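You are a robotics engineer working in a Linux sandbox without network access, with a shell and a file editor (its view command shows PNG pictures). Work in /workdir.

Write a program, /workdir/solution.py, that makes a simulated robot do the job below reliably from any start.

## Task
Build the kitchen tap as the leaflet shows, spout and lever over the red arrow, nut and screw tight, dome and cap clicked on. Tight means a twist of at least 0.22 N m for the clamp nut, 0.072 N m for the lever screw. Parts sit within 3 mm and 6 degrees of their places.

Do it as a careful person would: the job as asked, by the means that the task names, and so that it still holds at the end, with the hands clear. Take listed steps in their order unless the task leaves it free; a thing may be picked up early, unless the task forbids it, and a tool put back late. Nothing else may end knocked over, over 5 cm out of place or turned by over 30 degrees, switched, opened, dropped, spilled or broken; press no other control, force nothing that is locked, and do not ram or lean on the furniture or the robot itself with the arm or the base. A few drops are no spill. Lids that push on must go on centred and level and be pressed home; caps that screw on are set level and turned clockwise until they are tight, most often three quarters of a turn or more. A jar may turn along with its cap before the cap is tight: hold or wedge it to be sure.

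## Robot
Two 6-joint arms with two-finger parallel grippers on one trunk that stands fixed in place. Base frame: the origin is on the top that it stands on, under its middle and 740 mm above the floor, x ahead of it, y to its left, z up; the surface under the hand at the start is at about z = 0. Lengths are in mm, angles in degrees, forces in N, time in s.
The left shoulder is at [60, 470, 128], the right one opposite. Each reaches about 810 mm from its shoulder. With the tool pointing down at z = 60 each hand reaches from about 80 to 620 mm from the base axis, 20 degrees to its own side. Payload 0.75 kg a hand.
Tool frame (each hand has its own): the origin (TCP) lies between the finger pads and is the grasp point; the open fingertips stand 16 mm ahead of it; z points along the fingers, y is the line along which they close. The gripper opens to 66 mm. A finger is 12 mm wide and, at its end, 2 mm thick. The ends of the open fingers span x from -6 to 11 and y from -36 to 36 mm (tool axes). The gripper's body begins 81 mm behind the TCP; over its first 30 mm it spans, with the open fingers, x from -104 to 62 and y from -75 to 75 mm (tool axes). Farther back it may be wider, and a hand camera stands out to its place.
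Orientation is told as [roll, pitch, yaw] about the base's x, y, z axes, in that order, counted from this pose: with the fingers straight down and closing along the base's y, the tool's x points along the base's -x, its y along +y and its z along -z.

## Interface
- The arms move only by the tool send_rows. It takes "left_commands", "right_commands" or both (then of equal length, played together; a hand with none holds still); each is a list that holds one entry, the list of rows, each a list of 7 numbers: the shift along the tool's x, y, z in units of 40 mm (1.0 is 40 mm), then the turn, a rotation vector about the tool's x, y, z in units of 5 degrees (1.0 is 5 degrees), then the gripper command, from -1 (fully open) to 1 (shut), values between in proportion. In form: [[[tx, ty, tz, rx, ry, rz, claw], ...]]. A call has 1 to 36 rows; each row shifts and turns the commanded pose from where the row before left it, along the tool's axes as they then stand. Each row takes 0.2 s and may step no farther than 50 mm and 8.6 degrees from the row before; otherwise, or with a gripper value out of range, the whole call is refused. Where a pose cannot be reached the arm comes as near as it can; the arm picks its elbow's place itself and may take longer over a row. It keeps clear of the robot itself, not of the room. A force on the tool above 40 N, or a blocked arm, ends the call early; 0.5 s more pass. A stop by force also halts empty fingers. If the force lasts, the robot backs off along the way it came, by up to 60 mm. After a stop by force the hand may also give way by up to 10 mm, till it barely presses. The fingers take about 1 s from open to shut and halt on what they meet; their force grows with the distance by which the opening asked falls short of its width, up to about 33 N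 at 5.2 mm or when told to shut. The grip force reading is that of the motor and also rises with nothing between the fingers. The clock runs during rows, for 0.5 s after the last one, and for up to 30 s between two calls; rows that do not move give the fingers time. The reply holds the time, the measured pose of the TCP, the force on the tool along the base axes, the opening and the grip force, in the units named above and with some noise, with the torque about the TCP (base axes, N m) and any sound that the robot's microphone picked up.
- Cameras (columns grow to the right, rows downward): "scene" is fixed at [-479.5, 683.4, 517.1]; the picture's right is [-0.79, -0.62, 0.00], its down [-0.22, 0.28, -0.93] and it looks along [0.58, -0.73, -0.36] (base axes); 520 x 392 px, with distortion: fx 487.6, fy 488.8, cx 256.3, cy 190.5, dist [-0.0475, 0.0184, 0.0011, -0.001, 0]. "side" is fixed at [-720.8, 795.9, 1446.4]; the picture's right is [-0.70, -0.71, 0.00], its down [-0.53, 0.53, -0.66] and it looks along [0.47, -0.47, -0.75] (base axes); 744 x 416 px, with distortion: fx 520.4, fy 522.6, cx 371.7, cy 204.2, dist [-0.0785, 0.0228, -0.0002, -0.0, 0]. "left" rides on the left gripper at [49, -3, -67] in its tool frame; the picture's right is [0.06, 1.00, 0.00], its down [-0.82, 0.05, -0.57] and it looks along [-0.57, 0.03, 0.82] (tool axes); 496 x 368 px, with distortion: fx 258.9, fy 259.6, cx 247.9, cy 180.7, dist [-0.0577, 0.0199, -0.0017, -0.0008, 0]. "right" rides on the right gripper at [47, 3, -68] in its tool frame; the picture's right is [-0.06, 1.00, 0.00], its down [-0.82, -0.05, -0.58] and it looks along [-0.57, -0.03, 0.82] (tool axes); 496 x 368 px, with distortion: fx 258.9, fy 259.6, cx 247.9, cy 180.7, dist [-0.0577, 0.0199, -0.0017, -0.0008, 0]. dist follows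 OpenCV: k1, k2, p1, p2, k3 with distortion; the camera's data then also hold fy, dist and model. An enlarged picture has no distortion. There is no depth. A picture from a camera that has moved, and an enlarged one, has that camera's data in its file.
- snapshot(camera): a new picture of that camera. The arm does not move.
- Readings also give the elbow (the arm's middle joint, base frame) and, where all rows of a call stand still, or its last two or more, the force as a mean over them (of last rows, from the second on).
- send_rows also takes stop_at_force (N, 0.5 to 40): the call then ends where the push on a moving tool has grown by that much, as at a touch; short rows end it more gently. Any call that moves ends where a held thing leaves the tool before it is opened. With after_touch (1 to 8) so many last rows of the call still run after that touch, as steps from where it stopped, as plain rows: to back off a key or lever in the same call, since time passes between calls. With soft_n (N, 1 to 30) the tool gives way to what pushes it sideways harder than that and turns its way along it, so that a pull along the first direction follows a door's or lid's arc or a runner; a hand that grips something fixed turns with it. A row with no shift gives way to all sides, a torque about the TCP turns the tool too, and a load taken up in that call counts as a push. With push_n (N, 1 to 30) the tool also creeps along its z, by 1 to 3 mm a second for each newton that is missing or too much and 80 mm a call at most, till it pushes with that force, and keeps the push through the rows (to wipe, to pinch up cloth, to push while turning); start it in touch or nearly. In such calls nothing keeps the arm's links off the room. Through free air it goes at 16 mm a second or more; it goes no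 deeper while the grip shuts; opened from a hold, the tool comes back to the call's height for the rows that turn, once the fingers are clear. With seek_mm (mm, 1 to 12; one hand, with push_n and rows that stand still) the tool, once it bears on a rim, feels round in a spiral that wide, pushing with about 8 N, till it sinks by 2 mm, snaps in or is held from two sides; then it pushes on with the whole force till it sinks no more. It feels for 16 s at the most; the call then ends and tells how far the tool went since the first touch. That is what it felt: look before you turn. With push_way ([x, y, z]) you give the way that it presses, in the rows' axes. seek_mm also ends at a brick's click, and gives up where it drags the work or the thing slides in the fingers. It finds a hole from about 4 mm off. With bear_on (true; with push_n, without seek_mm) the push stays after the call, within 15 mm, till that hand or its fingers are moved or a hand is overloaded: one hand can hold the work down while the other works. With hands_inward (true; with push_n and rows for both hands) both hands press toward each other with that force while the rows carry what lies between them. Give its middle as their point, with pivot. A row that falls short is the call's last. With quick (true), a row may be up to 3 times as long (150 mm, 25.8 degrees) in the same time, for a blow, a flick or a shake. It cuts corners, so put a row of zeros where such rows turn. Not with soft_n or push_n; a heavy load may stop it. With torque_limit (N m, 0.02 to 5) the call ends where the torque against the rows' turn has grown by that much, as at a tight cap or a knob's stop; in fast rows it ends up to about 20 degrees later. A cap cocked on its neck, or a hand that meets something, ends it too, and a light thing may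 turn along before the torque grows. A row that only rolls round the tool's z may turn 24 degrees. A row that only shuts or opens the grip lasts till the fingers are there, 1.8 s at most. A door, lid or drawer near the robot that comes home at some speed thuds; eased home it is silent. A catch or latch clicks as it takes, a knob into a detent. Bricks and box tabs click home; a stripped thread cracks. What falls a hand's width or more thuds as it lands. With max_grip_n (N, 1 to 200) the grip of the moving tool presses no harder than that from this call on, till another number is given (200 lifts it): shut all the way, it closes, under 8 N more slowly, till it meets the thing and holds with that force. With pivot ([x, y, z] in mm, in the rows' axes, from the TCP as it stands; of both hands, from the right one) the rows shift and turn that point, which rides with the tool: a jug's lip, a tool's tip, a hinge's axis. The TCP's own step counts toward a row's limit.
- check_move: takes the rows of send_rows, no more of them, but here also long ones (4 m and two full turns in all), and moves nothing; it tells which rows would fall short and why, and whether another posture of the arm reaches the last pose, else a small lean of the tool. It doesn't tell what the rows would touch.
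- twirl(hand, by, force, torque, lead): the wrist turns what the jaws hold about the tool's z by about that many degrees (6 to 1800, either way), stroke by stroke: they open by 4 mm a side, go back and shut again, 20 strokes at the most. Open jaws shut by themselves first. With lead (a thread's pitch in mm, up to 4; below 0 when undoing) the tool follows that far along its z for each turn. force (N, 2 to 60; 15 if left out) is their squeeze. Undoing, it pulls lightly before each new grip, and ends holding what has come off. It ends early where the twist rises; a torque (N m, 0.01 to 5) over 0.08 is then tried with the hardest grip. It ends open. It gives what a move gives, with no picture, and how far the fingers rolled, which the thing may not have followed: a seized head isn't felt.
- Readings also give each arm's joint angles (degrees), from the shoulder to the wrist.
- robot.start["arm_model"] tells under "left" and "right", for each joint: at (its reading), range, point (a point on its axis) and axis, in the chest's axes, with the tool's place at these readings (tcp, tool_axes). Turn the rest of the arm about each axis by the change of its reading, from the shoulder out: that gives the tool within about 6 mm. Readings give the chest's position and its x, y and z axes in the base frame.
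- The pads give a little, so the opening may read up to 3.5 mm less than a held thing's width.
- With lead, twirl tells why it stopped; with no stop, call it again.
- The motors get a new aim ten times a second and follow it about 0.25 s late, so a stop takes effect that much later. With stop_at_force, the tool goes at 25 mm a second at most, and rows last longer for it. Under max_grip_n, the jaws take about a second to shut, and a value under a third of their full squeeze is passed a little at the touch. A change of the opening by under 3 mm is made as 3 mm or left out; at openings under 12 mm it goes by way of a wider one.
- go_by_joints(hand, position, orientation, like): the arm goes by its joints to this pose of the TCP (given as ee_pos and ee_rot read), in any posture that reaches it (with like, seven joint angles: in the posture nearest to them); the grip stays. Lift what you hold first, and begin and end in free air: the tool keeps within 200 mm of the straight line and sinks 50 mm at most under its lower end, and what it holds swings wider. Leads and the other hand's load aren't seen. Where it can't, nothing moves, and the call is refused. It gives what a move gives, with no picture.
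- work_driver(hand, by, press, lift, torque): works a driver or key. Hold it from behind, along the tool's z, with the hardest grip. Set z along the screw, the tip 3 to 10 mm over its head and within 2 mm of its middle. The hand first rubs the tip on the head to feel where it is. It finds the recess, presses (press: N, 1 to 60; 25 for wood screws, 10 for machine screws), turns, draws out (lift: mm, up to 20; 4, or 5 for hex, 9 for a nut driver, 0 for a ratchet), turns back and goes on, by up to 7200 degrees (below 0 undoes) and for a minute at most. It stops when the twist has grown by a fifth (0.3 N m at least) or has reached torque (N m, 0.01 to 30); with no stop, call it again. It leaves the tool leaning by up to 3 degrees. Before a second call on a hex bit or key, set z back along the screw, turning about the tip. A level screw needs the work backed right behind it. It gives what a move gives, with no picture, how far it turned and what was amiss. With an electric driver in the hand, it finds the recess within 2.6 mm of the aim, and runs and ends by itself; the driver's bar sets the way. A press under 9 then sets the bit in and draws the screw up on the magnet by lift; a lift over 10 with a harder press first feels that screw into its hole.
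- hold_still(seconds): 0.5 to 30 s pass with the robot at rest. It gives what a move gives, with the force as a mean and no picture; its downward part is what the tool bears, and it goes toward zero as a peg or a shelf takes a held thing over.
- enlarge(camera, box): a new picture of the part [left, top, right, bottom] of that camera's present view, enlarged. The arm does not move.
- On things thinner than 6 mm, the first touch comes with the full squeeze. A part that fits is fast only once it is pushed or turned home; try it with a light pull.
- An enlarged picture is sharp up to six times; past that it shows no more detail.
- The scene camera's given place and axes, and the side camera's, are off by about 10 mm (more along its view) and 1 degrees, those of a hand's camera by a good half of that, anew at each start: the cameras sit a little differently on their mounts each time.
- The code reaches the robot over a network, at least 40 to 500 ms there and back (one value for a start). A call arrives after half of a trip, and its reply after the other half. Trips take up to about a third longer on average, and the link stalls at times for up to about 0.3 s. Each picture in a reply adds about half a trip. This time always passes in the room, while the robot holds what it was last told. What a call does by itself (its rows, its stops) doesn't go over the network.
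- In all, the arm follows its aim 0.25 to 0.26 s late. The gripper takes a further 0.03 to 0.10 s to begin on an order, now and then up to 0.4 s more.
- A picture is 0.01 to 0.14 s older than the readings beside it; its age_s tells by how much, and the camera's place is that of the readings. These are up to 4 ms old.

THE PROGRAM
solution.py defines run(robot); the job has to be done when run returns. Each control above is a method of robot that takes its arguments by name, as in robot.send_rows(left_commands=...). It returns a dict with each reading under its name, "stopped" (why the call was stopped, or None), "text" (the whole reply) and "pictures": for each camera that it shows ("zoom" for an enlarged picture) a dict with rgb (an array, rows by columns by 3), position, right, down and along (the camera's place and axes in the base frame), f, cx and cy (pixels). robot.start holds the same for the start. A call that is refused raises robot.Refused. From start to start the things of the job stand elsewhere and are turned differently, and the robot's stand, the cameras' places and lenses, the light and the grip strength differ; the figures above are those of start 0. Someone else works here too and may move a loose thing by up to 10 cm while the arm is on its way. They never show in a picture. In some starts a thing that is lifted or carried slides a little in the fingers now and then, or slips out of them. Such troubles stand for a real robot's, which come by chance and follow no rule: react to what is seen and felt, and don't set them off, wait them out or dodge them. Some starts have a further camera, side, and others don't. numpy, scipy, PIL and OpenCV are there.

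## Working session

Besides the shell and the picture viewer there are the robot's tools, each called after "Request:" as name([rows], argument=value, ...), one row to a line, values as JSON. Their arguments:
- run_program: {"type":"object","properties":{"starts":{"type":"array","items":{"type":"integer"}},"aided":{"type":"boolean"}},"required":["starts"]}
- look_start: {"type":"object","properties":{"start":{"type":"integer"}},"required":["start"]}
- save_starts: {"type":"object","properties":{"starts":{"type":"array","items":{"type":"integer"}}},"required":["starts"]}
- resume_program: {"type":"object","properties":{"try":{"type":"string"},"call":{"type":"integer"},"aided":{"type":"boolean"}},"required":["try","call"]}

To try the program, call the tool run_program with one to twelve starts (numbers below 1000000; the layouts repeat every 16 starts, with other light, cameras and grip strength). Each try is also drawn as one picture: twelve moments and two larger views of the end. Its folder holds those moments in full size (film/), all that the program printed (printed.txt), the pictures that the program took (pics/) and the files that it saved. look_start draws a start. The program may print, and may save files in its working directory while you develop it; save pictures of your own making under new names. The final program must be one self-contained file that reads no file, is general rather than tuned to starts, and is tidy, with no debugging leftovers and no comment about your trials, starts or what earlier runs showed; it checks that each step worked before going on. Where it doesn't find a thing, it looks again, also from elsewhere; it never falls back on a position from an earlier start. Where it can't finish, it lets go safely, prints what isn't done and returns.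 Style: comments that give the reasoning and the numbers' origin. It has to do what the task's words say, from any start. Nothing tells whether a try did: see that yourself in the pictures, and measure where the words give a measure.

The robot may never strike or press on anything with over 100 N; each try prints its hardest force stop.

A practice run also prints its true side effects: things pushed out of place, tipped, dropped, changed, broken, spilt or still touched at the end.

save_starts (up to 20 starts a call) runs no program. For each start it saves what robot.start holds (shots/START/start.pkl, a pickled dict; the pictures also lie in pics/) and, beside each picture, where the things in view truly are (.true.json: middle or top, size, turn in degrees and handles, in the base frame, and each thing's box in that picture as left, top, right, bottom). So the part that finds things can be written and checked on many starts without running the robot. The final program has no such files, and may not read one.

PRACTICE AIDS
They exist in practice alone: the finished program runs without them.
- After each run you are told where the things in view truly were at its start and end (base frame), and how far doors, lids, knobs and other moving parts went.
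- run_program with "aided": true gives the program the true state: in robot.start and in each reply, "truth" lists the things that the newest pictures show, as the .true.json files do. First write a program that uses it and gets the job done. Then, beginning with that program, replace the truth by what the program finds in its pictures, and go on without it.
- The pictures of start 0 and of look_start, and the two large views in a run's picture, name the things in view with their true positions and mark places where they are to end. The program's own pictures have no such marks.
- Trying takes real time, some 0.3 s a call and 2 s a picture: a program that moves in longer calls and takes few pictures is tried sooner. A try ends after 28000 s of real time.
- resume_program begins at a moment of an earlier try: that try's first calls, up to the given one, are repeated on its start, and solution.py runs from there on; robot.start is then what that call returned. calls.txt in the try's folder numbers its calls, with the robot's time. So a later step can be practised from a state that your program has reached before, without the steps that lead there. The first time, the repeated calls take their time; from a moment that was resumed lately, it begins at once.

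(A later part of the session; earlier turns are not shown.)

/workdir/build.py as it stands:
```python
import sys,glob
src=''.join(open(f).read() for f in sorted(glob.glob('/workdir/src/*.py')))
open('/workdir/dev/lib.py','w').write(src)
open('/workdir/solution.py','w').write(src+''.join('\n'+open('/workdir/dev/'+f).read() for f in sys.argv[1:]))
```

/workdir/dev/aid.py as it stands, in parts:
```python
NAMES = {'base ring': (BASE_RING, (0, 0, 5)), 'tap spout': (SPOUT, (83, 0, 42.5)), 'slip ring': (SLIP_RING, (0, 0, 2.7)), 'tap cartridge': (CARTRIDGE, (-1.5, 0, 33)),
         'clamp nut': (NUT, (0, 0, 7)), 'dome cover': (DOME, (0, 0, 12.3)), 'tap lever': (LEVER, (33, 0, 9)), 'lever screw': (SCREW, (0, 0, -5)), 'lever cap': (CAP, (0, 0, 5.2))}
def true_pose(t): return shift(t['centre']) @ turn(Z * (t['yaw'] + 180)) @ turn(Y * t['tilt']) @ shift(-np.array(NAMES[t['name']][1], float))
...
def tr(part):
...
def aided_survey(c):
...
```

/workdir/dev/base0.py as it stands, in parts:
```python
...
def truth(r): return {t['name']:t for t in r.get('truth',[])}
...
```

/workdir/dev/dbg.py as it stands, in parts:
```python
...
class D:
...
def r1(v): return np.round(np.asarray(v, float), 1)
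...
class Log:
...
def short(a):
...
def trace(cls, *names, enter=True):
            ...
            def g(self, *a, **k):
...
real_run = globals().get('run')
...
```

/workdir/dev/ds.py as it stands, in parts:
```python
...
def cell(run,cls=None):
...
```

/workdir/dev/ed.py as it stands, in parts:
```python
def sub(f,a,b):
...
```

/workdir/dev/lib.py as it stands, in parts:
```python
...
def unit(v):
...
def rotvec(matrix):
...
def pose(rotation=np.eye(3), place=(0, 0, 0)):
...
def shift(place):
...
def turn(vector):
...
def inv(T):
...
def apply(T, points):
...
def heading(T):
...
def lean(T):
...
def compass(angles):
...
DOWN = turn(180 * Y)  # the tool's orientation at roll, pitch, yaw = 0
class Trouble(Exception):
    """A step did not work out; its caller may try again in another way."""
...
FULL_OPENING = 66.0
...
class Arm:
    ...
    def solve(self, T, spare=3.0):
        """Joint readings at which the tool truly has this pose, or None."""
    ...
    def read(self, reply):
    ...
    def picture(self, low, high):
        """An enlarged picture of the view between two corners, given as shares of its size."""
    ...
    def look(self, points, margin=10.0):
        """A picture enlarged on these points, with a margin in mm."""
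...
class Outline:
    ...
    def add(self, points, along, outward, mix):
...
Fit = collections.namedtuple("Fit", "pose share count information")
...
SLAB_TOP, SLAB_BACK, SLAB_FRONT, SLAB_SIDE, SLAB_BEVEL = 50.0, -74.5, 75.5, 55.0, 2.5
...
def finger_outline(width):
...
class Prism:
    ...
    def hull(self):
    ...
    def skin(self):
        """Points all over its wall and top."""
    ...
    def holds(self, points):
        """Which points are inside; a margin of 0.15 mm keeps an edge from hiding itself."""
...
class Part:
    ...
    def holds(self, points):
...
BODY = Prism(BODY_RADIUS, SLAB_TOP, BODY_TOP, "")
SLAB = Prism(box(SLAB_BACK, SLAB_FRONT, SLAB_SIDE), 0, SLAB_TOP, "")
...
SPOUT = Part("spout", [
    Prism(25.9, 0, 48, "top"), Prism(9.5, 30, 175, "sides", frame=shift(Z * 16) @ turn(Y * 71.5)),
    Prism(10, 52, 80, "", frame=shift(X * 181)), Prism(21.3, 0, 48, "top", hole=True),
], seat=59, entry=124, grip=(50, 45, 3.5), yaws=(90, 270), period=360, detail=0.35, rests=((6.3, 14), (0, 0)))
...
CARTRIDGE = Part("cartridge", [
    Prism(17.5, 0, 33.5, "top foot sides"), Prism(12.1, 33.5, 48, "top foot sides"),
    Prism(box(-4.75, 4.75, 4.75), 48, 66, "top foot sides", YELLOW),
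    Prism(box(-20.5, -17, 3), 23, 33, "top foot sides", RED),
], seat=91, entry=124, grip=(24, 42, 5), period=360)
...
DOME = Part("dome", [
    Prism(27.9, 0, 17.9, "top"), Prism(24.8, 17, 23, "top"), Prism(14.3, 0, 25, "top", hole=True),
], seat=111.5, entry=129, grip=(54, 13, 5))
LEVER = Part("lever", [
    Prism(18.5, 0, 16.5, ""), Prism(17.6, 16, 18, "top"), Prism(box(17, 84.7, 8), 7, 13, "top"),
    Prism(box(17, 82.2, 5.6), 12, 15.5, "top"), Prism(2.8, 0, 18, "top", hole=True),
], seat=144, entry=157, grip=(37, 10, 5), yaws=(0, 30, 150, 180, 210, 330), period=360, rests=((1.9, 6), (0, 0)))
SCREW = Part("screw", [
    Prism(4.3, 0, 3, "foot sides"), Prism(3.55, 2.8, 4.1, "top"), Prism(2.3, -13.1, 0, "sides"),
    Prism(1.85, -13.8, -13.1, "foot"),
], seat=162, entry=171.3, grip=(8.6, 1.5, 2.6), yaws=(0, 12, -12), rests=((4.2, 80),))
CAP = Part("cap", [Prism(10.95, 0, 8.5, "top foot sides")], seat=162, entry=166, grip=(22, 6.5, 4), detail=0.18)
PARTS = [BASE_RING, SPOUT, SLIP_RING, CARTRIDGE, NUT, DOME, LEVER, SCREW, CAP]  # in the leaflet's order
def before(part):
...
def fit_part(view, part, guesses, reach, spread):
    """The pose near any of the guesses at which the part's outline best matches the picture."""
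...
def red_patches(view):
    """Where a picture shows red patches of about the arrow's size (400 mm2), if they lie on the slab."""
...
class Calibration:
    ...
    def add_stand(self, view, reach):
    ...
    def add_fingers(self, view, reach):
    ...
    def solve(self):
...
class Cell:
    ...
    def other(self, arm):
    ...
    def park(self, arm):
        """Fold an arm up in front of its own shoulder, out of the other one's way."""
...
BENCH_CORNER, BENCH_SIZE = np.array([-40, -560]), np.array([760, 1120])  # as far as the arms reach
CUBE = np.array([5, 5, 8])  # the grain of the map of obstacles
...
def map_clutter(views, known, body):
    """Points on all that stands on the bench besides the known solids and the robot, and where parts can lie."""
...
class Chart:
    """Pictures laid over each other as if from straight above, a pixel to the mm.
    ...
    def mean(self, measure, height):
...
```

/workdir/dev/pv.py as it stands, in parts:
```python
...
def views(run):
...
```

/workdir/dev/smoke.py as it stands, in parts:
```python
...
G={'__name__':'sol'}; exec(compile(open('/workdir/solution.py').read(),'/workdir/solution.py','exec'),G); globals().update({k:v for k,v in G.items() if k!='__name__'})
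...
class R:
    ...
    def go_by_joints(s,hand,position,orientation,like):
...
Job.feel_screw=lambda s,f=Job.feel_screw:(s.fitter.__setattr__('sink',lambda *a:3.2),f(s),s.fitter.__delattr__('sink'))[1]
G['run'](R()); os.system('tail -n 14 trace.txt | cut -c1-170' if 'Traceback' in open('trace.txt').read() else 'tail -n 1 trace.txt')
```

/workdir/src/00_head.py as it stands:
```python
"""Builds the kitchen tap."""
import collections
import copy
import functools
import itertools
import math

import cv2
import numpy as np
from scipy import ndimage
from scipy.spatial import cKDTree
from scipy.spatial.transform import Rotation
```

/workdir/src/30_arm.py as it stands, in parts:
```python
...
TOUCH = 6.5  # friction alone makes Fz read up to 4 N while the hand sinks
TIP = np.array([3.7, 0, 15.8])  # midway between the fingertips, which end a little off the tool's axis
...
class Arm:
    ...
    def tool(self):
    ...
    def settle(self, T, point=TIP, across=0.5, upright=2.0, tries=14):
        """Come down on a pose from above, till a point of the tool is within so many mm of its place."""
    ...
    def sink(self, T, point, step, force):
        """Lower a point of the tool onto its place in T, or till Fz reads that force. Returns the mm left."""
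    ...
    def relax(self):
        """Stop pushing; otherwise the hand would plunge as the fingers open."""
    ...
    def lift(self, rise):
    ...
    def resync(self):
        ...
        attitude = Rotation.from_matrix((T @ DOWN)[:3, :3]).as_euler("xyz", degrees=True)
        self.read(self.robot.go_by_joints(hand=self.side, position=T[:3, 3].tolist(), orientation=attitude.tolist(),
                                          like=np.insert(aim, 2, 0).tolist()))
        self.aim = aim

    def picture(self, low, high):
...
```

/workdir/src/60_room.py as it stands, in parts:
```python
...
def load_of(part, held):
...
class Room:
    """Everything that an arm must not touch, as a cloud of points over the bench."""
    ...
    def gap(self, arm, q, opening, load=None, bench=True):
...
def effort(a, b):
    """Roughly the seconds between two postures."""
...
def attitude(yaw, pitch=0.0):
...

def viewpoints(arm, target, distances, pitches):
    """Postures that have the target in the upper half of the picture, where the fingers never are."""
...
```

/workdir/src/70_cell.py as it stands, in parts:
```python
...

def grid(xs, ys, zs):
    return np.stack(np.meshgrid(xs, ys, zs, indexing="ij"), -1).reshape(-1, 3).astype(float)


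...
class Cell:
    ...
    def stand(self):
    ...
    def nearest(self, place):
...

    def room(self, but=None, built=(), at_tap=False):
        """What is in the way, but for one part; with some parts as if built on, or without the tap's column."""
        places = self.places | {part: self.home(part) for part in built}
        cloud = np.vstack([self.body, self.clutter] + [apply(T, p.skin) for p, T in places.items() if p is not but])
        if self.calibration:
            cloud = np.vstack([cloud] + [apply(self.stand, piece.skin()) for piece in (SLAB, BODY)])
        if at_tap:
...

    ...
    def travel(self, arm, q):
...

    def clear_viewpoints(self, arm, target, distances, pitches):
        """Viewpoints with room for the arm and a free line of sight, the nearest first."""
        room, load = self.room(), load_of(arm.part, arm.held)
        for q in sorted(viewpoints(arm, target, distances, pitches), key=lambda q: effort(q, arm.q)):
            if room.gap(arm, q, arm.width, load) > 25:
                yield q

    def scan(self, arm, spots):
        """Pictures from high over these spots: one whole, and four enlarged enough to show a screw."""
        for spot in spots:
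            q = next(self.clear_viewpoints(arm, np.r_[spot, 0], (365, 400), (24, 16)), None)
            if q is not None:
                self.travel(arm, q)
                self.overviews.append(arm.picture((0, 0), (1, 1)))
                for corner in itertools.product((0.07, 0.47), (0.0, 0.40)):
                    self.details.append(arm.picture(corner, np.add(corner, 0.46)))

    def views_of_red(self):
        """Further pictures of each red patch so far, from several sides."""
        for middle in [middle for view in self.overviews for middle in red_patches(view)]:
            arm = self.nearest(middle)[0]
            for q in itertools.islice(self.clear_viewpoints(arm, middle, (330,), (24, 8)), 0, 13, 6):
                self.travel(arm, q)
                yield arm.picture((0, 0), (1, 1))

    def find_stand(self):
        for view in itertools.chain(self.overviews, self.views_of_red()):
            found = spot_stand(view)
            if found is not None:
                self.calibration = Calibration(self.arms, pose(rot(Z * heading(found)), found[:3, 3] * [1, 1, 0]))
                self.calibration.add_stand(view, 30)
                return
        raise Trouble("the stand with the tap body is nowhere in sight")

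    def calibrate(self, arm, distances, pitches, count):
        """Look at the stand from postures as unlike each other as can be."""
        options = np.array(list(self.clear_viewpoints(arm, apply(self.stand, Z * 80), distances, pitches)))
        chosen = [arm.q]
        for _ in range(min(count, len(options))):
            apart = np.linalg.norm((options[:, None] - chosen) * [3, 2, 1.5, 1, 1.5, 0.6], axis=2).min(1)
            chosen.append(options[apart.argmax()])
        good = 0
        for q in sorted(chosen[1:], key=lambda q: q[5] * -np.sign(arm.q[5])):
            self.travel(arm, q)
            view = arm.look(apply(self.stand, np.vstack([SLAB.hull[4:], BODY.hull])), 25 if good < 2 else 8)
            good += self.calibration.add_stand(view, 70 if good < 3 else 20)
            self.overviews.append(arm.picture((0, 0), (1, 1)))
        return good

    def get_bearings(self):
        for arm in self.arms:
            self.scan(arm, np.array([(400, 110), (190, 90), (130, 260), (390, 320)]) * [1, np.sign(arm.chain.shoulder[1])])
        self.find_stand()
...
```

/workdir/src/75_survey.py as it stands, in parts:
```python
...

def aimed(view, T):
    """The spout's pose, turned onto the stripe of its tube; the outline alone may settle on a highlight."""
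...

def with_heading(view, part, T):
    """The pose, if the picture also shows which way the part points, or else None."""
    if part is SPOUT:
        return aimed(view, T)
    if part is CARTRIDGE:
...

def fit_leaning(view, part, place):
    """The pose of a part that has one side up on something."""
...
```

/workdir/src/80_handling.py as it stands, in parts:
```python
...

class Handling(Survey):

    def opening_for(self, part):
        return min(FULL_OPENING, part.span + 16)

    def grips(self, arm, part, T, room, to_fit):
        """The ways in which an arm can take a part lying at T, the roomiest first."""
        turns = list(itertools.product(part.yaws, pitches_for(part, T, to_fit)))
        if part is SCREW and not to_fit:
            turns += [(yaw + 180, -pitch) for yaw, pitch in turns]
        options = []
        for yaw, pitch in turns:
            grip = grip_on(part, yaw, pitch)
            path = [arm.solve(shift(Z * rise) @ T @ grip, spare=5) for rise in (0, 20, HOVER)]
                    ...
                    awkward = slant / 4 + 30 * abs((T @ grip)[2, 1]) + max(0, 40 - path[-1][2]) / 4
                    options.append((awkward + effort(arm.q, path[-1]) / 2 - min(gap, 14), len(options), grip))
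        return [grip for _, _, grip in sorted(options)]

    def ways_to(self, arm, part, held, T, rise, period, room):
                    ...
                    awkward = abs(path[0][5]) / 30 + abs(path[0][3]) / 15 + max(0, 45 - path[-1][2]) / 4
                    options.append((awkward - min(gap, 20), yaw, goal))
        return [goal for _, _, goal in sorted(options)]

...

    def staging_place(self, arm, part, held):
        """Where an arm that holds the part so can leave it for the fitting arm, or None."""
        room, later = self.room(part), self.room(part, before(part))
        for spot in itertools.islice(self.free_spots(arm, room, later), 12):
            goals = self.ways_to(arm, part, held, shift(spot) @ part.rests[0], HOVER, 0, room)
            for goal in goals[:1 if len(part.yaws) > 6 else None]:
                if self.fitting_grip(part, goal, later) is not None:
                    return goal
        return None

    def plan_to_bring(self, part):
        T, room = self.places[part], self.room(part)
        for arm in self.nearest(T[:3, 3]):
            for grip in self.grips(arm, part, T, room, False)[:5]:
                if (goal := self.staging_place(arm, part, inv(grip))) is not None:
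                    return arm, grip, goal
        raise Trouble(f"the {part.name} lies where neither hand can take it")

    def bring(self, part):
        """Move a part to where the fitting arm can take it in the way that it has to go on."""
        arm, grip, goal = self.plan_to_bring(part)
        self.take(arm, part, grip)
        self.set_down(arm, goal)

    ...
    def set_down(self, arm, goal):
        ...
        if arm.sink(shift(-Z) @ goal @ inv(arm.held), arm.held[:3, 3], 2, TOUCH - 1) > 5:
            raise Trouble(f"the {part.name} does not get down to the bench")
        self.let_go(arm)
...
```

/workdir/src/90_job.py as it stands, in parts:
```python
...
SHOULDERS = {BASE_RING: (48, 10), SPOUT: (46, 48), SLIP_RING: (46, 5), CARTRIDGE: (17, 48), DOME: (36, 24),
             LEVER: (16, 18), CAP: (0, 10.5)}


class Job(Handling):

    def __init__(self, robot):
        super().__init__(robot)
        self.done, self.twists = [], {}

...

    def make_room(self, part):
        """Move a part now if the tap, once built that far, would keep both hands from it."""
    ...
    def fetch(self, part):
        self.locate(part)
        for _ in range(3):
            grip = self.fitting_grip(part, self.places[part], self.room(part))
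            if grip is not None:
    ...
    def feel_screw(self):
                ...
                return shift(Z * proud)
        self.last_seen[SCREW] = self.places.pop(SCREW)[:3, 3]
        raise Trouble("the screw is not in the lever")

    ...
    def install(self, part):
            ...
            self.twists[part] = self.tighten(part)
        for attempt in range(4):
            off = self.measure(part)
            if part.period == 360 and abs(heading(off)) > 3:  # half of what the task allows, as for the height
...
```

View /workdir/start0/pics/000_scene.png

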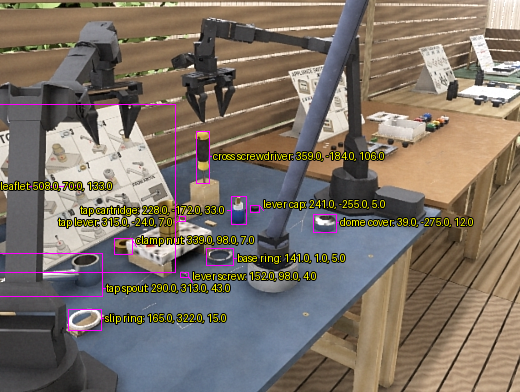

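```bash
cd /workdir && cat dev/ed.py && cat > /tmp/e1.py <<'EOF'
import sys,re; sys.path.insert(0,'/workdir/dev')
from ed import sub
import os; os.chdir('/workdir')
def between(f,a,b,new):
    s=open(f).read(); i=s.index(a); j=s.index(b,i) if b else len(s); open(f,'w').write(s[:i]+new+s[j:])
f='src/70_cell.py'
between(f,'    def clear_viewpoints','    def find_stand','''    def clear_viewpoints(self, arm, target, distances, pitches):
        """Viewpoints with room for the arm, in the order of these pitches and distances, then by nearness."""
        room, load = self.room(), load_of(arm.part, arm.held)
        for pitch, distance in itertools.product(pitches, distances):
            for q in sorted(viewpoints(arm, target, distance, pitch), key=lambda q: effort(q, arm.q)):
                if room.gap(arm, q, FULL_OPENING, load) > 25:
                    yield q

    def face(self, target, distances, pitches):
        """Take an arm to where it sees the target. Returns that arm, or None."""
        for arm in self.nearest(target):
            for q in self.clear_viewpoints(arm, target, distances, pitches):
                arm.opening = FULL_OPENING
                self.travel(arm, q)
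                return arm
        return None

    def tour(self, arm, target, distances, pitches, count):
        """Whole pictures of a target, from postures as unlike each other as can be."""
        options = np.array(list(self.clear_viewpoints(arm, target, distances, pitches)))
        chosen = [arm.q]
        for _ in range(min(count, len(options))):
            apart = np.linalg.norm((options[:, None] - chosen) * [3, 2, 1.5, 1, 1.5, 0.6], axis=2).min(1)
            chosen.append(options[apart.argmax()])
        for q in sorted(chosen[1:], key=lambda q: q[5] * -np.sign(arm.q[5])):
            self.travel(arm, q)
            yield arm.picture((0, 0), (1, 1))

    def scan(self, spots):
        """From high over each spot, keep one whole picture, and return four enlarged enough to show a screw."""
        details = []
        for spot in spots:
            if arm := self.face(np.r_[spot, 0], (365, 400), PLUMB + np.array([0, -8, 8, -18, 18])):
                self.overviews.append(arm.picture((0, 0), (1, 1)))
                details += [arm.picture(corner, np.add(corner, 0.46)) for corner in itertools.product((0.07, 0.47), (0, 0.4))]
        return details

    def views_of_red(self):
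        """Further pictures of each red patch so far, from several sides."""
        for middle in [middle for view in self.overviews for middle in red_patches(view)]:
            yield from self.tour(self.nearest(middle)[0], middle, (330,), (PLUMB, 8), 3)

''')
between(f,'    def calibrate',None,'''    def calibrate(self, arm, distances, pitches, count):
        good = 0
        for overview in self.tour(arm, apply(self.stand, Z * 80), distances, pitches, count):
            self.overviews.append(overview)
            view = arm.look(apply(self.stand, np.vstack([SLAB.hull[4:], BODY.hull])), 25 if good < 2 else 8)
            good += self.calibration.add_stand(view, 70 if good < 3 else 20)

    def get_bearings(self):
        self.details = self.scan(LOOKOUTS)
        self.find_stand()
        for arm in self.arms[::-1]:
            any(self.calibration.add_fingers(view, 36) for view in self.overviews if view.arm is arm)
            for _ in range(4):
                if self.calibration.add_fingers(arm.look(apply(arm.tool, finger_outline(arm.width).points), 4), 8):
                    break
                self.calibrate(arm, (300, 360), (-10, 10, 30), 1)
            self.calibrate(arm, (280, 340, 400), (-15, 0, 15, 30), 6)
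''')
s=open(f).read()
s=s.replace('''def grid(xs''','''# Spots from above which the hand cameras, between them, see all of the bench that is in reach.
LOOKOUTS = np.array([(x, side * y) for side in (1, -1) for x, y in ((400, 110), (190, 90), (130, 260), (390, 320))])


def grid(xs''',1)
s=s.replace("cloud = np.vstack([cloud] + [apply(self.stand, piece.skin()) for piece in (SLAB, BODY)])",
"cloud = np.vstack([cloud, apply(self.stand, np.vstack([SLAB.skin() - 3 * Z, BODY.skin()]))])")
s=s.replace("        if self.calibration:\n","        if self.calibration:  # the slab is sunk a little, so that fingertips can come down on it\n")
open(f,'w').write(s)
f='src/60_room.py'
between(f,'def viewpoints',None,'''def viewpoints(arm, target, distance, pitch):
    """Postures that have the target in the upper half of the picture, where the fingers never are."""
    sight = apply(arm.mount, distance * unit(np.array([0, -0.2, 1])))
    for yaw in range(0, 360, 15):
        q = arm.solve(shift(target) @ attitude(yaw, pitch) @ shift(-sight), spare=6)
        if q is not None and q[2] > 30 and abs(q[3]) < 80:
            yield q


PLUMB = 24  # the pitch at which such a viewpoint is straight above its target
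''')
f='src/75_survey.py'
between(f,'def aimed','def with_heading','''def swung(part, T, yaws):
    """The pose turned by each of these angles about the upright through the part's mark."""
    return [over(apply(T, part.mark), part, turn(Z * yaw) @ T) for yaw in yaws]


def aimed(view, T, reach):
    """The spout's pose, turned onto the stripe of its tube; the outline alone may settle on a highlight."""
    poses = swung(SPOUT, T, np.arange(-reach, reach + 0.1, 0.5))
    scores = stripes(view, poses)
    return poses[scores.argmax()] if scores.max() > 0.3 else None


''')
between(f,'def fit_leaning',None,'''def fit_leaning(view, part, T):
    """The pose of a part that lies about as in T, but has one side up on something."""
    level = T[2, 3] - part.span * lean(T) / 115  # a part that tips on its rim rises by its radius times the angle
    tilts = [shift(Z * (level + part.span * angle / 115)) @ turn(compass(way) * angle)
             for angle in (8, 16) for way in range(0, 360, 30)]
    guesses = [over(apply(T, part.mark), part, tilt @ turn(Z * heading(T))) for tilt in tilts]
    fit = max((fit_part(view, part, guesses[k::3], 15, LEANING) for k in range(3)), key=worth)
    return fit_part(view, part, [fit.pose @ turn(Z * yaw) for yaw in (0, -5, 5, -10, 10)], 3, LEANING)


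def best_of(view, fits):
    """The part whose fit is best, and that fit. Parts are taken to lean only if none fits well as it is."""
    if max(fit.share for _, fit in fits) < 0.7:
        leaning = [(part, fit_leaning(view, part, fit.pose)) for part, fit in fits if part is not SCREW]
        fits = fits + [(part, fit) for part, fit in leaning if fit.share > 0.7]
    return max(fits, key=lambda item: item[1].share * (item[1].count > 25))


def identify(view, place, parts):
    """Which of these parts lies at a place, and how, or None. The rings are much alike, so the best match counts."""
    fits = []
    for part in parts:
        yaws = range(0, 360, 5) if part in (SPOUT, LEVER, SCREW) else range(0, part.period or 1, 10)
        guesses = [T for rest in part.rests for T in swung(part, over(place, part, shift(place) @ rest), yaws)]
        fits.append((part, fit_lying(view, part, guesses)))
    part, fit = best_of(view, fits)
    return (part, fit.pose) if fit.share > 0.55 and fit.count > 25 else None


def extent(part):
    """How far round its mark a picture has to reach to tell what the part is and how it is turned."""
    return {SPOUT: 130, LEVER: 90, SCREW: 22}.get(part, 42)


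class Survey(Cell):
    """Finds the parts: pictures from high up give leads, and a closer look settles each."""

    def __init__(self, robot):
        super().__init__(robot)
        self.bench_top = None  # where on the bench a part can lie
        self.first_seen = {}

    @property
    def fitter(self):
        """Only the nearer arm reaches the top of the tap with its fingers upright."""
        return self.nearest(self.stand[:3, 3])[0]

    def on_tap(self, part):
        T = self.places.get(part)
        return T is not None and np.linalg.norm((T - self.stand)[:2, 3]) < 5 and T[2, 3] > SLAB_TOP - 3

    def lose(self, part, why):
        self.last_seen[part] = self.places.pop(part)[:3, 3]
        raise Trouble(f"the {part.name} {why}")

    def map_bench(self):
        self.first_seen = self.places | self.first_seen
        known = [apply(T, solid) for part, T in self.first_seen.items() for solid in part.solids]
        known += [apply(self.stand, piece.hull) for piece in (SLAB, BODY)]
        self.clutter, self.bench_top = map_clutter(self.overviews, known, self.body)

    def lead(self, part, chart, tried):
        """The untried place, on the bench or on the slab, that looks most as if the part lay there, or None."""
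        # Other parts count as clutter till they are found, but the screw is too small for that.
        room, best, most = self.room(clutter=part is SCREW), None, 0.45
        for level, rest in itertools.product((0, SLAB_TOP), part.rests):
            votes = chart.votes(part, shift(Z * level) @ rest)
            for at in np.argwhere((votes > most) & (votes == cv2.dilate(votes, np.ones((21, 21))))):
                place = np.r_[BENCH_CORNER + at, level]
                on_slab = SLAB.holds(apply(inv(self.stand), [np.r_[place[:2], 1]]))[0]
                if (votes[tuple(at)] > most and self.bench_top[tuple(at // CUBE[:2])] and on_slab == (level > 0)
                        and room.distance(place + grid(0, 0, np.arange(12, 61, 4))).min() > 10
                        and all(np.linalg.norm(place - other) > 12 for other in tried)):
                    best, most = place, votes[tuple(at)]
        return best

    def inspect(self, place, sought):
        """Look closely at a place, from several sides if need be, and note whichever part lies there."""
        misses = 0
        for slant in (0, -12, 10, -22, 20):
            distances = np.arange(170 + extent(sought), 420, 50)
            middle = place + Z * sought.mark.clip(0)
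            if misses < 2 and (arm := self.face(middle, distances, [PLUMB + slant])):
                view = arm.look(middle, extent(sought))
                part, T = identify(view, place, [part for part in PARTS if not self.on_tap(part)]) or (None, None)
                if part is None:
                    misses += 1
                elif extent(part) != extent(sought):
                    sought = part
                elif (T := with_heading(view, part, T)) is not None:
                    self.places[part] = T
                    return

    def search(self, parts, views, tried):
        chart = Chart(views)
        for _ in range(4):
            leads = [(part, place) for part in parts
                     if part not in self.places and (place := self.lead(part, chart, tried)) is not None]
            for part, place in sorted(leads, key=lambda lead: -lead[1][1]):  # one arm's side, then the other's
                if part not in self.places and all(np.linalg.norm(place - other) > 12 for other in tried):
                    tried.append(place)
                    self.last_seen.setdefault(part, place)
                    self.inspect(place, part)
        if self.places.keys() - self.first_seen.keys() - {SCREW}:
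            self.map_bench()

    def locate(self, part):
        """If a part is missing, look where it last was, then round the tap, then over all the bench."""
        near, tap = self.last_seen.get(part, self.stand[:3, 3])[:2], self.stand[:2, 3]
        around, tried = 130 * compass(np.arange(45, 360, 90))[:, :2], []
        for spots in ([near], near + around, tap + around, LOOKOUTS, LOOKOUTS * [1.2, 0.75]):
            if part not in self.places:
                self.search([part], self.scan(spots), tried)
        return part in self.places

    def survey(self):
        large = [part for part in PARTS if part is not SCREW]
        self.map_bench()
        self.search(large, self.details, [])
        for part in large:
            self.locate(part)
        # From above, anything may be as tall as the driver; views from the side tell its true height.
        tall = self.clutter[np.abs(self.clutter[:, 2] - 80) < 0.1]
        tall = tall[Room([T[:3, 3] for T in self.places.values()]).distance(tall, 300) < 300]
        for _ in range(5):
            if len(tall):
                same = np.linalg.norm(tall - tall[tall[:, 1].argmin()], axis=1) < 130
                middle, tall = tall[same].mean(0), tall[~same]
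                self.overviews += self.tour(self.nearest(middle)[0], middle, (260, 330), (-15, 5), 4)
        self.map_bench()
        self.search([SCREW], self.details, [])
        self.locate(SCREW)

    def relook(self, arm, part):
        """Fit a part afresh from where the arm is."""
        T = self.places[part]
        view = arm.look(apply(T, part.corners), 10)
        yaws = (0, -5, 5, -10, 10, -15, 15) if part.period or part is SCREW else (0,)
        _, fit = best_of(view, [(part, fit_lying(view, part, swung(part, T, yaws)))])
        if fit.share < 0.5:
            self.lose(part, "is not where it was")
        self.places[part] = same_way(part, fit.pose, T)
        if np.linalg.norm(rotvec(inv(T) @ self.places[part])) > 10:
            raise Trouble(f"the {part.name} has turned")
''')
s=open(f).read().replace("return aimed(view, T)","return aimed(view, T, 15)"); open(f,'w').write(s)
f='src/70_cell.py'; s=open(f).read()
s=s.replace('''    def room(self, but=None, built=(), at_tap=False):''','''    def room(self, but=None, built=(), at_tap=False, clutter=True):''')
s=s.replace("cloud = np.vstack([self.body, self.clutter] + [apply(T, p.skin) for p, T in places.items() if p is not but])",
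 "cloud = np.vstack([self.body] + [self.clutter] * clutter\n                          + [apply(T, part.skin) for part, T in places.items() if part is not but])")
open(f,'w').write(s)
EOF
python3 /tmp/e1.py && python3 build.py && cd dev && export OMP_NUM_THREADS=1 && python3 t12.py; mv v/a.png ../v/a.png 2>/dev/null; ls ../v/a.png
```

```text
def sub(f,a,b):
    f='/workdir/'+f; s=open(f).read(); assert s.count(a)==1,(f,a,s.count(a)); open(f,'w').write(s.replace(a,b))
19 4s 5738 [[210.0, -100.0], [-214.0, -93.0]] screw #0 d4 0.67 [0.67 0.66 0.64 0.59 0.58 0.56]
23 4s 4662 [[209.0, -98.0], [-215.0, -98.0]] screw #0 d5 0.70 [0.7  0.67 0.63 0.58 0.56 0.55]
33 3s 5043 [[213.0, -101.0], [-211.0, -94.0]] screw #0 d4 0.70 [0.7  0.68 0.65 0.65 0.63 0.62]
34 4s 4890 [[213.0, -95.0], [-211.0, -95.0]] screw #0 d2 0.68 [0.68 0.67 0.62 0.6  0.6  0.58]
36 3s 4349 [[212.0, -96.0], [-212.0, -96.0]] screw #0 d8 0.70 [0.7  0.65 0.61 0.59 0.59 0.58]
41 3s 4191 [[202.0, -102.0], [-222.0, -94.0]] screw #0 d2 0.70 [0.7  0.66 0.62 0.6  0.6  0.58]
42 3s 7003 [[213.0, -94.0], [-211.0, -101.0]] screw #0 d4 0.70 [0.7  0.64 0.64 0.63 0.6  0.59]
43 4s 6977 [[214.0, -95.0], [-210.0, -95.0]] screw #1 d3 0.68 [0.7  0.68 0.67 0.64 0.63 0.63]
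45 3s 4630 [[209.0, -93.0], [-215.0, -100.0]] screw #0 d1 0.70 [0.7  0.7  0.7  0.67 0.6  0.6 ]
46 3s 5944 [[210.0, -93.0], [-214.0, -100.0]] screw #1 d9 0.70 [0.7  0.7  0.64 0.6  0.6  0.57]
../v/a.png
```

View /workdir/v/a.png

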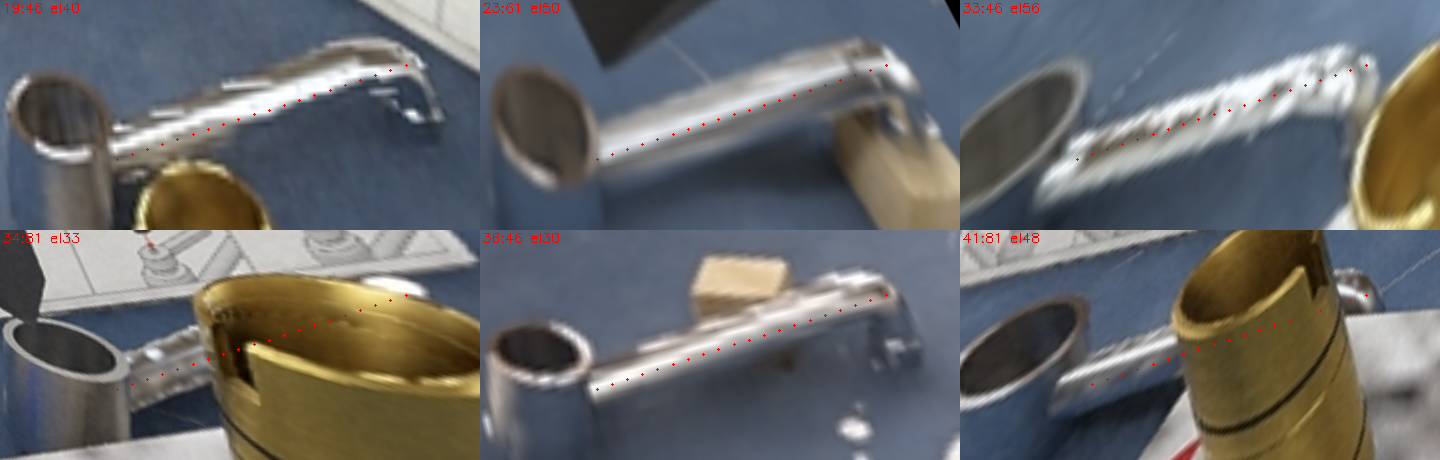

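```bash
cd /workdir && export OMP_NUM_THREADS=1 && python3 dev/t12.py >/dev/null
```

```text
(no output)
```

View /workdir/v/a.png

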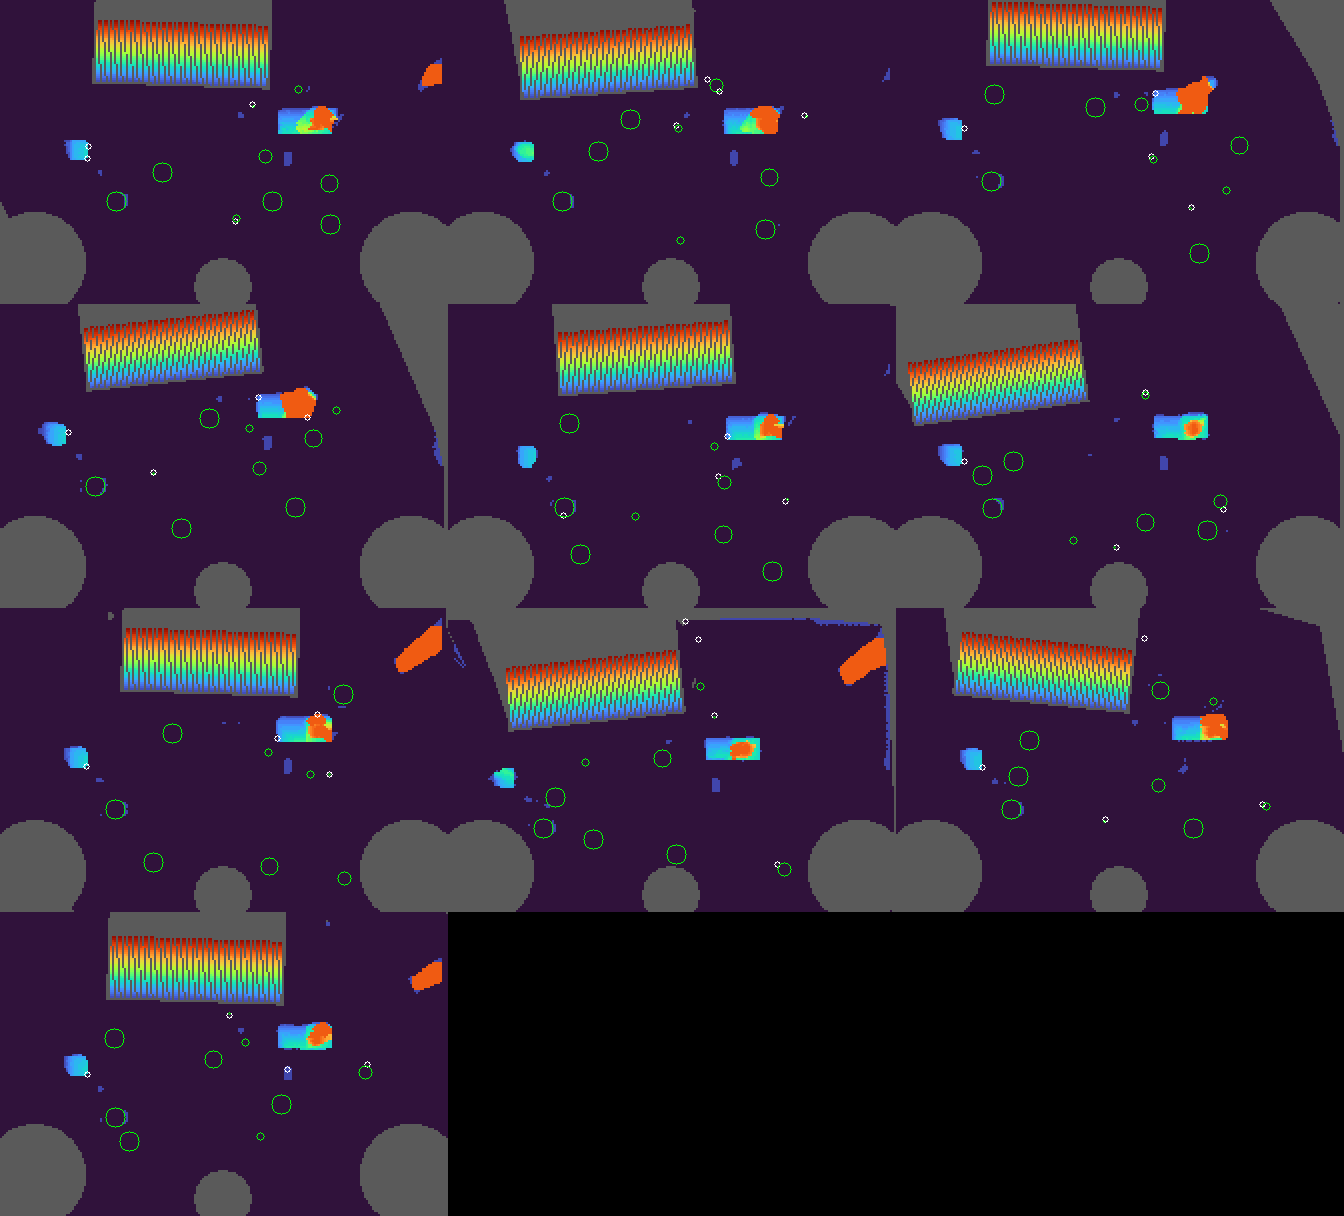

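```bash
cd /workdir && cat >> dev/ed.py <<'EOF'
def between(f,a,b,new):
    f='/workdir/'+f; s=open(f).read(); assert s.count(a)==1,(f,a,s.count(a)); i=s.index(a); j=s.index(b,i) if b else len(s); open(f,'w').write(s[:i]+new+s[j:])
EOF
cat > /tmp/e2.py <<'EOF'
import sys,re; sys.path.insert(0,'/workdir/dev')
from ed import *
f='src/75_survey.py'
sub(f,'''        self.clutter, self.bench_top = map_clutter(self.overviews, known, self.body)
''','''        clutter, self.bench_top = map_clutter(self.overviews, known, self.body)
        rests = [np.r_[T[:2, 3], -3] for T in self.first_seen.values() if T[2, 3] > 9]  # hidden under raised parts
        self.clutter = np.vstack([clutter] + rests)
''')
between(f,'        tall = self.clutter[np.abs','                middle, tall =','''        tall = self.clutter[(self.clutter[:, 2] == 10 * CUBE[2]) & (np.abs(self.clutter[:, 1]) < 440)]
        for _ in range(3):
            if len(tall):
                same = np.linalg.norm(tall - tall[np.abs(tall[:, 1]).argmin()], axis=1) < 140
''')
f='src/80_handling.py'
sub(f,'''class Handling(Survey):

''','''class Handling(Survey):
    """Chooses grips, and takes parts and puts them down."""

    def __init__(self, robot):
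        super().__init__(robot)
        self.failures, self.dice = 0, np.random.default_rng(0)

    def ranked(self, options):
        """Options by their cost, which counts for less after each failure, so that others get their turn."""
        costs = [cost + self.dice.uniform(0, 4 * max(0, self.failures - 1)) for cost, _ in options]
        return [options[k][1] for k in np.argsort(costs, kind="stable")]

''')
sub(f,'''min(gap, 14), len(options), grip))
        return [grip for _, _, grip in sorted(options)]''','''min(gap, 14), grip))
        return self.ranked(options)''')
sub(f,'''min(gap, 20), yaw, goal))
        return [goal for _, _, goal in sorted(options)]''','''min(gap, 20), goal))
        return self.ranked(options)''')
between(f,'    def staging_place','    def plan_to_bring','''    def staging_place(self, arm, part, held):
        """Where an arm that holds the part so can leave it for the fitting arm, or None."""
        room, later = self.room(part), self.room(part, before(part))
        for spot in itertools.islice(self.free_spots(arm, room, later), 12):
            goals = self.ways_to(arm, part, held, shift(spot) @ part.rests[0], HOVER, 0, room)
            for goal in goals[:1 if len(part.yaws) > 6 else None]:
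                if self.fitting_grip(part, goal, later) is not None:
                    return goal
        return None

    def put_aside(self, arm):
        """Put what an arm holds back on the bench; if it cannot lie as it should, then just as it hangs."""
        part, room = arm.part, self.room()
        if (goal := self.staging_place(arm, part, arm.held)) is not None:
            return self.set_down(arm, goal)
        hanging = pose((DOWN @ arm.held)[:3, :3])
        hanging[2, 3] = -apply(hanging, part.corners)[:, 2].min()
        for rest, spot in itertools.product((part.rests[0], hanging), self.free_spots(arm, room, room)):
            for goal in self.ways_to(arm, part, arm.held, shift(spot) @ rest, HOVER, 0, room):
                return self.set_down(arm, goal)
        raise Trouble(f"there is no place to put the {part.name} down")

''')
sub(f,'''            raise Trouble(f"the {part.name} does not get down to the bench")''','''            self.clutter = np.vstack([self.clutter, goal[:3, 3]])  # something has been put there
            raise Trouble(f"the {part.name} does not get down to the bench")''')
f='src/90_job.py'
between(f,'    def on_tap','    def make_room','')
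sub(f,'''class Job(Handling):

''','''class Job(Handling):
    """Puts the parts on in order, and checks each before the next."""

''')
sub(f,'''             LEVER: (16, 18), CAP: (0, 10.5)}
''','''             LEVER: (16, 18), CAP: (0, 10.5)}
# Where the fingertips go to swing a part: just under the middle of the spout's tube, and of the lever's bar.
HANDLES = {SPOUT: (120, 0, 52), LEVER: (62, 0, 7)}
''')
between(f,'    def make_room','        for _ in range(3):\n            grip = self.fitting_grip','''    def need(self, part):
        if not self.locate(part):
            raise Trouble(f"the {part.name} is nowhere to be seen")

    def clear_away(self, part):
        self.need(part)
        self.bring(part)

    def in_the_way(self, part):
        """Whether the tap, once built as far as this part, would keep both hands from it."""
        later = self.room(part, before(part))
        return part in self.places and not any(self.grips(arm, part, self.places[part], later, False) for arm in self.arms)

    def fetch(self, part):
        self.need(part)
''')
sub(f,'''        self.last_seen[SCREW] = self.places.pop(SCREW)[:3, 3]
        raise Trouble("the screw is not in the lever")''','''        self.lose(SCREW, "is not in the lever")''')
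sub(f,'''        self.last_seen[part] = self.places.pop(part)[:3, 3]
        raise Trouble(f"the {part.name} is not on the tap")
''','''        self.lose(part, "is not on the tap")

    def bearing(self, part):
        """How far the spout or the lever points off the arrow. From the side, a finger would hide the spout."""
        if part is LEVER:
            return heading(self.measure(LEVER))
        home = self.home(SPOUT)
        for slant in (0, -12, 12):
            if arm := self.face(apply(home, HANDLES[SPOUT]), (240, 290), [PLUMB + slant]):
                T = aimed(arm.look(apply(home, HANDLES[SPOUT]), 95), home, 45)
                if T is not None:
                    self.places[SPOUT] = T
                    return heading(inv(home) @ T)
        raise Trouble("the spout does not show over the arrow")

    def point(self, part):
        """Swing the spout or the lever over the arrow, by shutting the fingers gently round it there."""
        arm = self.fitter
        for attempt in range(8):
            off = self.bearing(part)
            if abs(off) < min(2.5 + attempt, 5):  # the task allows 6 degrees
                return
            T = self.home(part) @ turn(Z * (off - np.clip(off, -8, 8)))  # the open fingers span 10 each way
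            room, grip = self.room(part), shift(HANDLES[part]) @ DOWN @ shift(-TIP)
            ways = [(room.gap(arm, q, FULL_OPENING), yaw) for yaw in (0, 180)
                    if (q := arm.solve(T @ grip @ turn(Z * yaw), 6)) is not None]
            if not ways or max(ways)[0] < 2:
                break
            arm.opening, T = FULL_OPENING, T @ grip @ turn(Z * max(ways)[1])
            self.hover(arm, T, HOVER)
            arm.settle(shift(Z * 26) @ T, across=1.0, tries=6)
            if arm.sink(T, TIP, 4, TOUCH) < 3:
                arm.grip(0, rest=10, max_grip_n=10)
            arm.relax()
            arm.grip(FULL_OPENING, max_grip_n=200)
            arm.lift(HOVER)
        raise Trouble(f"the {part.name} does not stay over the arrow")
''')
between(f,'        for attempt in range(4):\n            off = self.measure(part)',None,'''        for attempt in range(5):
            off = self.measure(part)
            if off[2, 3] < 1.5 and (arm.clicked or part not in (DOME, CAP) or attempt > 1):  # the task allows 3 mm
                return
            if part in THREADS:
                break
            if part in (CARTRIDGE, LEVER) and abs(heading(off)) > 3 and attempt % 2 == 0:  # its key or square binds
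                self.align(part, heading(off))
            else:
                self.tamp(part)
        raise Trouble(f"the {part.name} does not go home")

    def recover(self):
        """After trouble: empty hands go up and open; what is still held goes back on the bench."""
        for arm in self.arms:
            if arm.part and not arm.holding:
                self.last_seen[arm.part], arm.part = arm.tool[:3, 3], None
            if arm is self.busy and arm.tool[2, 3] < 220:
                arm.relax()
                if not arm.part:
                    arm.grip(arm.width + 10, max_grip_n=200)
                arm.lift(50)
            if arm.part:
                self.put_aside(arm)

    def persist(self, step, *arguments, tries=10):
        for self.failures in range(tries):
            try:
                if self.failures:
                    self.recover()
                return step(*arguments)
            except Trouble as trouble:
                last = trouble
        raise last

    def build(self):
        self.persist(self.get_bearings, tries=2)
        self.persist(self.survey, tries=3)
        self.persist(self.calibrate, self.other(self.fitter), (190, 230), (0, 15, 30), 3)
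        self.persist(self.calibrate, self.fitter, (170, 200), (-30, -12, 6, 24), 6)
        for part in filter(self.in_the_way, PARTS):
            with contextlib.suppress(Trouble):  # it may be easier to get at once its neighbours are gone
                self.persist(self.clear_away, part, tries=6)
        for part in PARTS:
            self.persist(self.install, part)
            if part in HANDLES:
                self.persist(self.point, part, tries=2)
            self.done.append(part)
        for part in HANDLES:  # tightening may have dragged them round
            self.persist(self.point, part, tries=2)

    def stand_back(self):
        self.recover()
        for arm in self.arms:
            self.park(arm)


def run(robot):
    job, faults = Job(robot), []
    for step in (job.build, lambda: job.persist(job.stand_back, tries=4)):
        try:
            step()
        except (Trouble, robot.Refused) as trouble:
            faults.append(str(trouble))
    faults += [f"the {part.name} is not fitted" for part in PARTS if part not in job.done]
    faults += [f"the {part.name} bore only {twist:.3f} N m before the fingers slipped"
               for part, twist in job.twists.items() if twist < THREADS[part].torque]
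    print("Not done: " + "; ".join(faults) if faults else "The tap is built.")
''')
sub('src/00_head.py','import copy\n','import contextlib\nimport copy\n')
sub('src/30_arm.py','''        self.read(self.robot.go_by_joints(hand=self.side, position=T[:3, 3].tolist(), orientation=attitude.tolist(),
                                          like=np.insert(aim, 2, 0).tolist()))
        self.aim = aim
''','''        with contextlib.suppress(self.robot.Refused):
            self.read(self.robot.go_by_joints(hand=self.side, position=T[:3, 3].tolist(), orientation=attitude.tolist(),
                                              like=np.insert(aim, 2, 0).tolist()))
            self.aim = aim
''')
EOF
python3 /tmp/e2.py && python3 build.py && echo ok
```

```text
ok
```

```bash
cd /workdir && cat > /tmp/e3.py <<'EOF'
import sys,re; sys.path.insert(0,'/workdir/dev')
from ed import *
f='src/90_job.py'
sub(f,"min(2.5 + attempt, 5)","min(3 + attempt / 2, 5)")
sub(f,"self.done, self.twists = [], {}","self.done, self.twists, self.faults = [], {}, []")
between(f,'    def build(self):',None,'''    def try_to(self, step, *arguments, tries):
        """Like persist, but a failure is only noted for the report."""
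        try:
            self.persist(step, *arguments, tries=tries)
        except (Trouble, self.robot.Refused) as trouble:
            self.faults.append(str(trouble))

    def build(self):
        self.persist(self.get_bearings, tries=2)
        self.persist(self.survey, tries=3)
        self.persist(self.calibrate, self.other(self.fitter), (190, 230), (0, 15, 30), 3)
        self.persist(self.calibrate, self.fitter, (170, 200), (-30, -12, 6, 24), 6)
        for part in filter(self.in_the_way, PARTS):
            with contextlib.suppress(Trouble):  # it gets another chance when its turn comes
                self.persist(self.clear_away, part, tries=6)
        for part in PARTS:
            self.persist(self.install, part)
            self.done.append(part)
            if part is SPOUT:
                with contextlib.suppress(Trouble):  # it swivels, and is checked again at the end
                    self.persist(self.point, SPOUT, tries=2)
        for part in HANDLES:  # tightening may have dragged them round
            self.try_to(self.point, part, tries=2)

    def stand_back(self):
        for arm in self.arms:
            self.park(arm)


def run(robot):
    job = Job(robot)
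    job.try_to(job.build, tries=1)
    job.try_to(job.stand_back, tries=4)
    faults = job.faults + [f"the {part.name} is not fitted" for part in PARTS if part not in job.done]
    faults += [f"the {part.name} bore only {twist:.3f} N m before the fingers slipped"
               for part, twist in job.twists.items() if twist < THREADS[part].torque]
    print("Not done: " + "; ".join(faults) if faults else "The tap is built.")
''')
between(f,'    def persist(','    def try_to','''    def persist(self, step, *arguments, tries=10):
        """Take a step till it works out, setting the hands right after each failure."""
        for self.failures in range(tries):
            try:
                if self.trouble:
                    self.recover()
                    self.trouble = None
                return step(*arguments)
            except Trouble as trouble:
                self.trouble = trouble
        raise self.trouble

''')
sub(f,"self.done, self.twists, self.faults = [], {}, []","self.done, self.twists, self.faults = [], {}, []\n        self.trouble = None  # the failure that has yet to be recovered from")
EOF
python3 /tmp/e3.py
cat > dev/x5.py <<'EOF'
trace(Job, 'inspect', 'search', 'survey', 'relook', 'point', 'bearing', 'put_aside', 'clear_away', 'map_bench', 'stand_back')
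D.quiet = 0
_log = log
def log(*a):
    if not (D.quiet and str(a[0]).startswith('fit v')): _log(*a)
_bo, _fl, _wh, _id = best_of, fit_lying, with_heading, identify
def fit_lying(*a):
    D.quiet += 1
    try: return _fl(*a)
    finally: D.quiet -= 1
def best_of(view, fits):
    D.quiet += 1
    try: p, f = _bo(view, fits)
    finally: D.quiet -= 1
    D.views[view.index]['fits'] = [(p.name, f.pose, f.share, f.count)]
    log(f'BEST v{view.index}', p.name, short(f), 'mark', r1(apply(f.pose, p.mark)), 'true', tr(p), [(q.name[:4], round(float(g.share), 2)) for q, g in sorted(fits, key=lambda i: -i[1].share)[:3]])
    return p, f
def with_heading(view, part, T):
    D.quiet += 1
    try: r = _wh(view, part, T)
    finally: D.quiet -= 1
    if part.period == 360: log('heading', short(r))
    return r
_lg = Job.let_go
def let_go(c, arm, *a):
    if D.truth and arm.part in (SCREW, CAP) and arm.tool[2, 3] > 100: arm.look([apply(c.stand, Z * 168)], 22); log('pic', len(D.views) - 1, tr(arm.part))
    _lg(c, arm, *a)
Job.let_go = let_go
_st = Job.straddle
def straddle(c, part, T):
    _st(c, part, T)
    if D.truth and part is SCREW: c.fitter.look([c.home(part)[:3, 3] + Z * 5], 25); log('pic', len(D.views) - 1, tr(part))
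Job.straddle = straddle
def main(robot):
    real_run(robot); log('FINAL', [tr(p) for p in (SPOUT, LEVER, SCREW, CAP)], {p.name: round(float(t), 3) for p, t in D.cell.twists.items()}, D.cell.faults)
EOF
cat > dev/x6.py <<'EOF'
def main(robot):
    c = Job(robot); c.get_bearings(); c.survey()
    for p in PARTS: log('FOUND', p.name, short(c.places.get(p)), tr(p), c.in_the_way(p))
EOF
python3 - <<'EOF'
s=open('/workdir/dev/smoke.py').read()
s=s.replace("G['run'](R())","""def _lead(c,part,chart,tried): return apply(TP[part],part.mark)*[1,1,0]
TP={p:true_pose(truth[n]) for n,(p,_) in NAMES.items()}
Job.lead=_lead
G['identify']=lambda v,pl,parts:min(((p,TP[p]) for p in parts),key=lambda i:np.linalg.norm((apply(i[1],i[0].mark)-pl)[:2]))
G['_wh']=lambda v,p,T:T; G['_fl']=lambda v,p,g:Fit(g[0],1.,50,np.eye(6)); N=[0]
def _aimed(v,T,r): N[0]+=1; return T@turn(Z*12/N[0]**2)
G['aimed']=_aimed
def _mc(views,known,body):
    c=D.cell; pl=dict(c.places); aided_survey(c); c.places=pl; cl=c.clutter.copy(); cl[:,2]=np.round(cl[:,2]/8)*8; return cl,np.ones(BENCH_SIZE//5,bool)
G['map_clutter']=_mc
G['run'](R())""")
open('/workdir/dev/smoke.py','w').write(s)
EOF
python3 build.py dbg.py aid.py tr.py x5.py && export OMP_NUM_THREADS=1 && time python3 dev/smoke.py 0; grep -E 'point|bearing|!!|FINAL' /tmp/smoke/trace.txt | cut -c1-150 | head -30
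```

```text
1031.0  cpu 27
The tap is built.
 307.7  point(spout) #277
 307.7   bearing(spout) #277
 310.0   bearing -> 12.00
 330.2   bearing(spout) #295
 332.3   bearing -> 3.00
1021.9  point(spout) #886
1021.9   bearing(spout) #886
1024.8   bearing -> 1.33
1024.8  point(lever) #888
1024.8   bearing(lever) #888
1027.7   bearing -> 0.00
1031.0  FINAL [([290.0, 313.0, 43.0], 90.0, 0, [0.0, 86.0]), ([315.0, -24.0, 7.0], 113.0, 6, [-7.0, 22.0]), ([152.0, 98.0, 4.0], 174.0, 79, [-3.0, 10.
real	0m28.966s
user	0m28.255s
sys	0m0.180s
```

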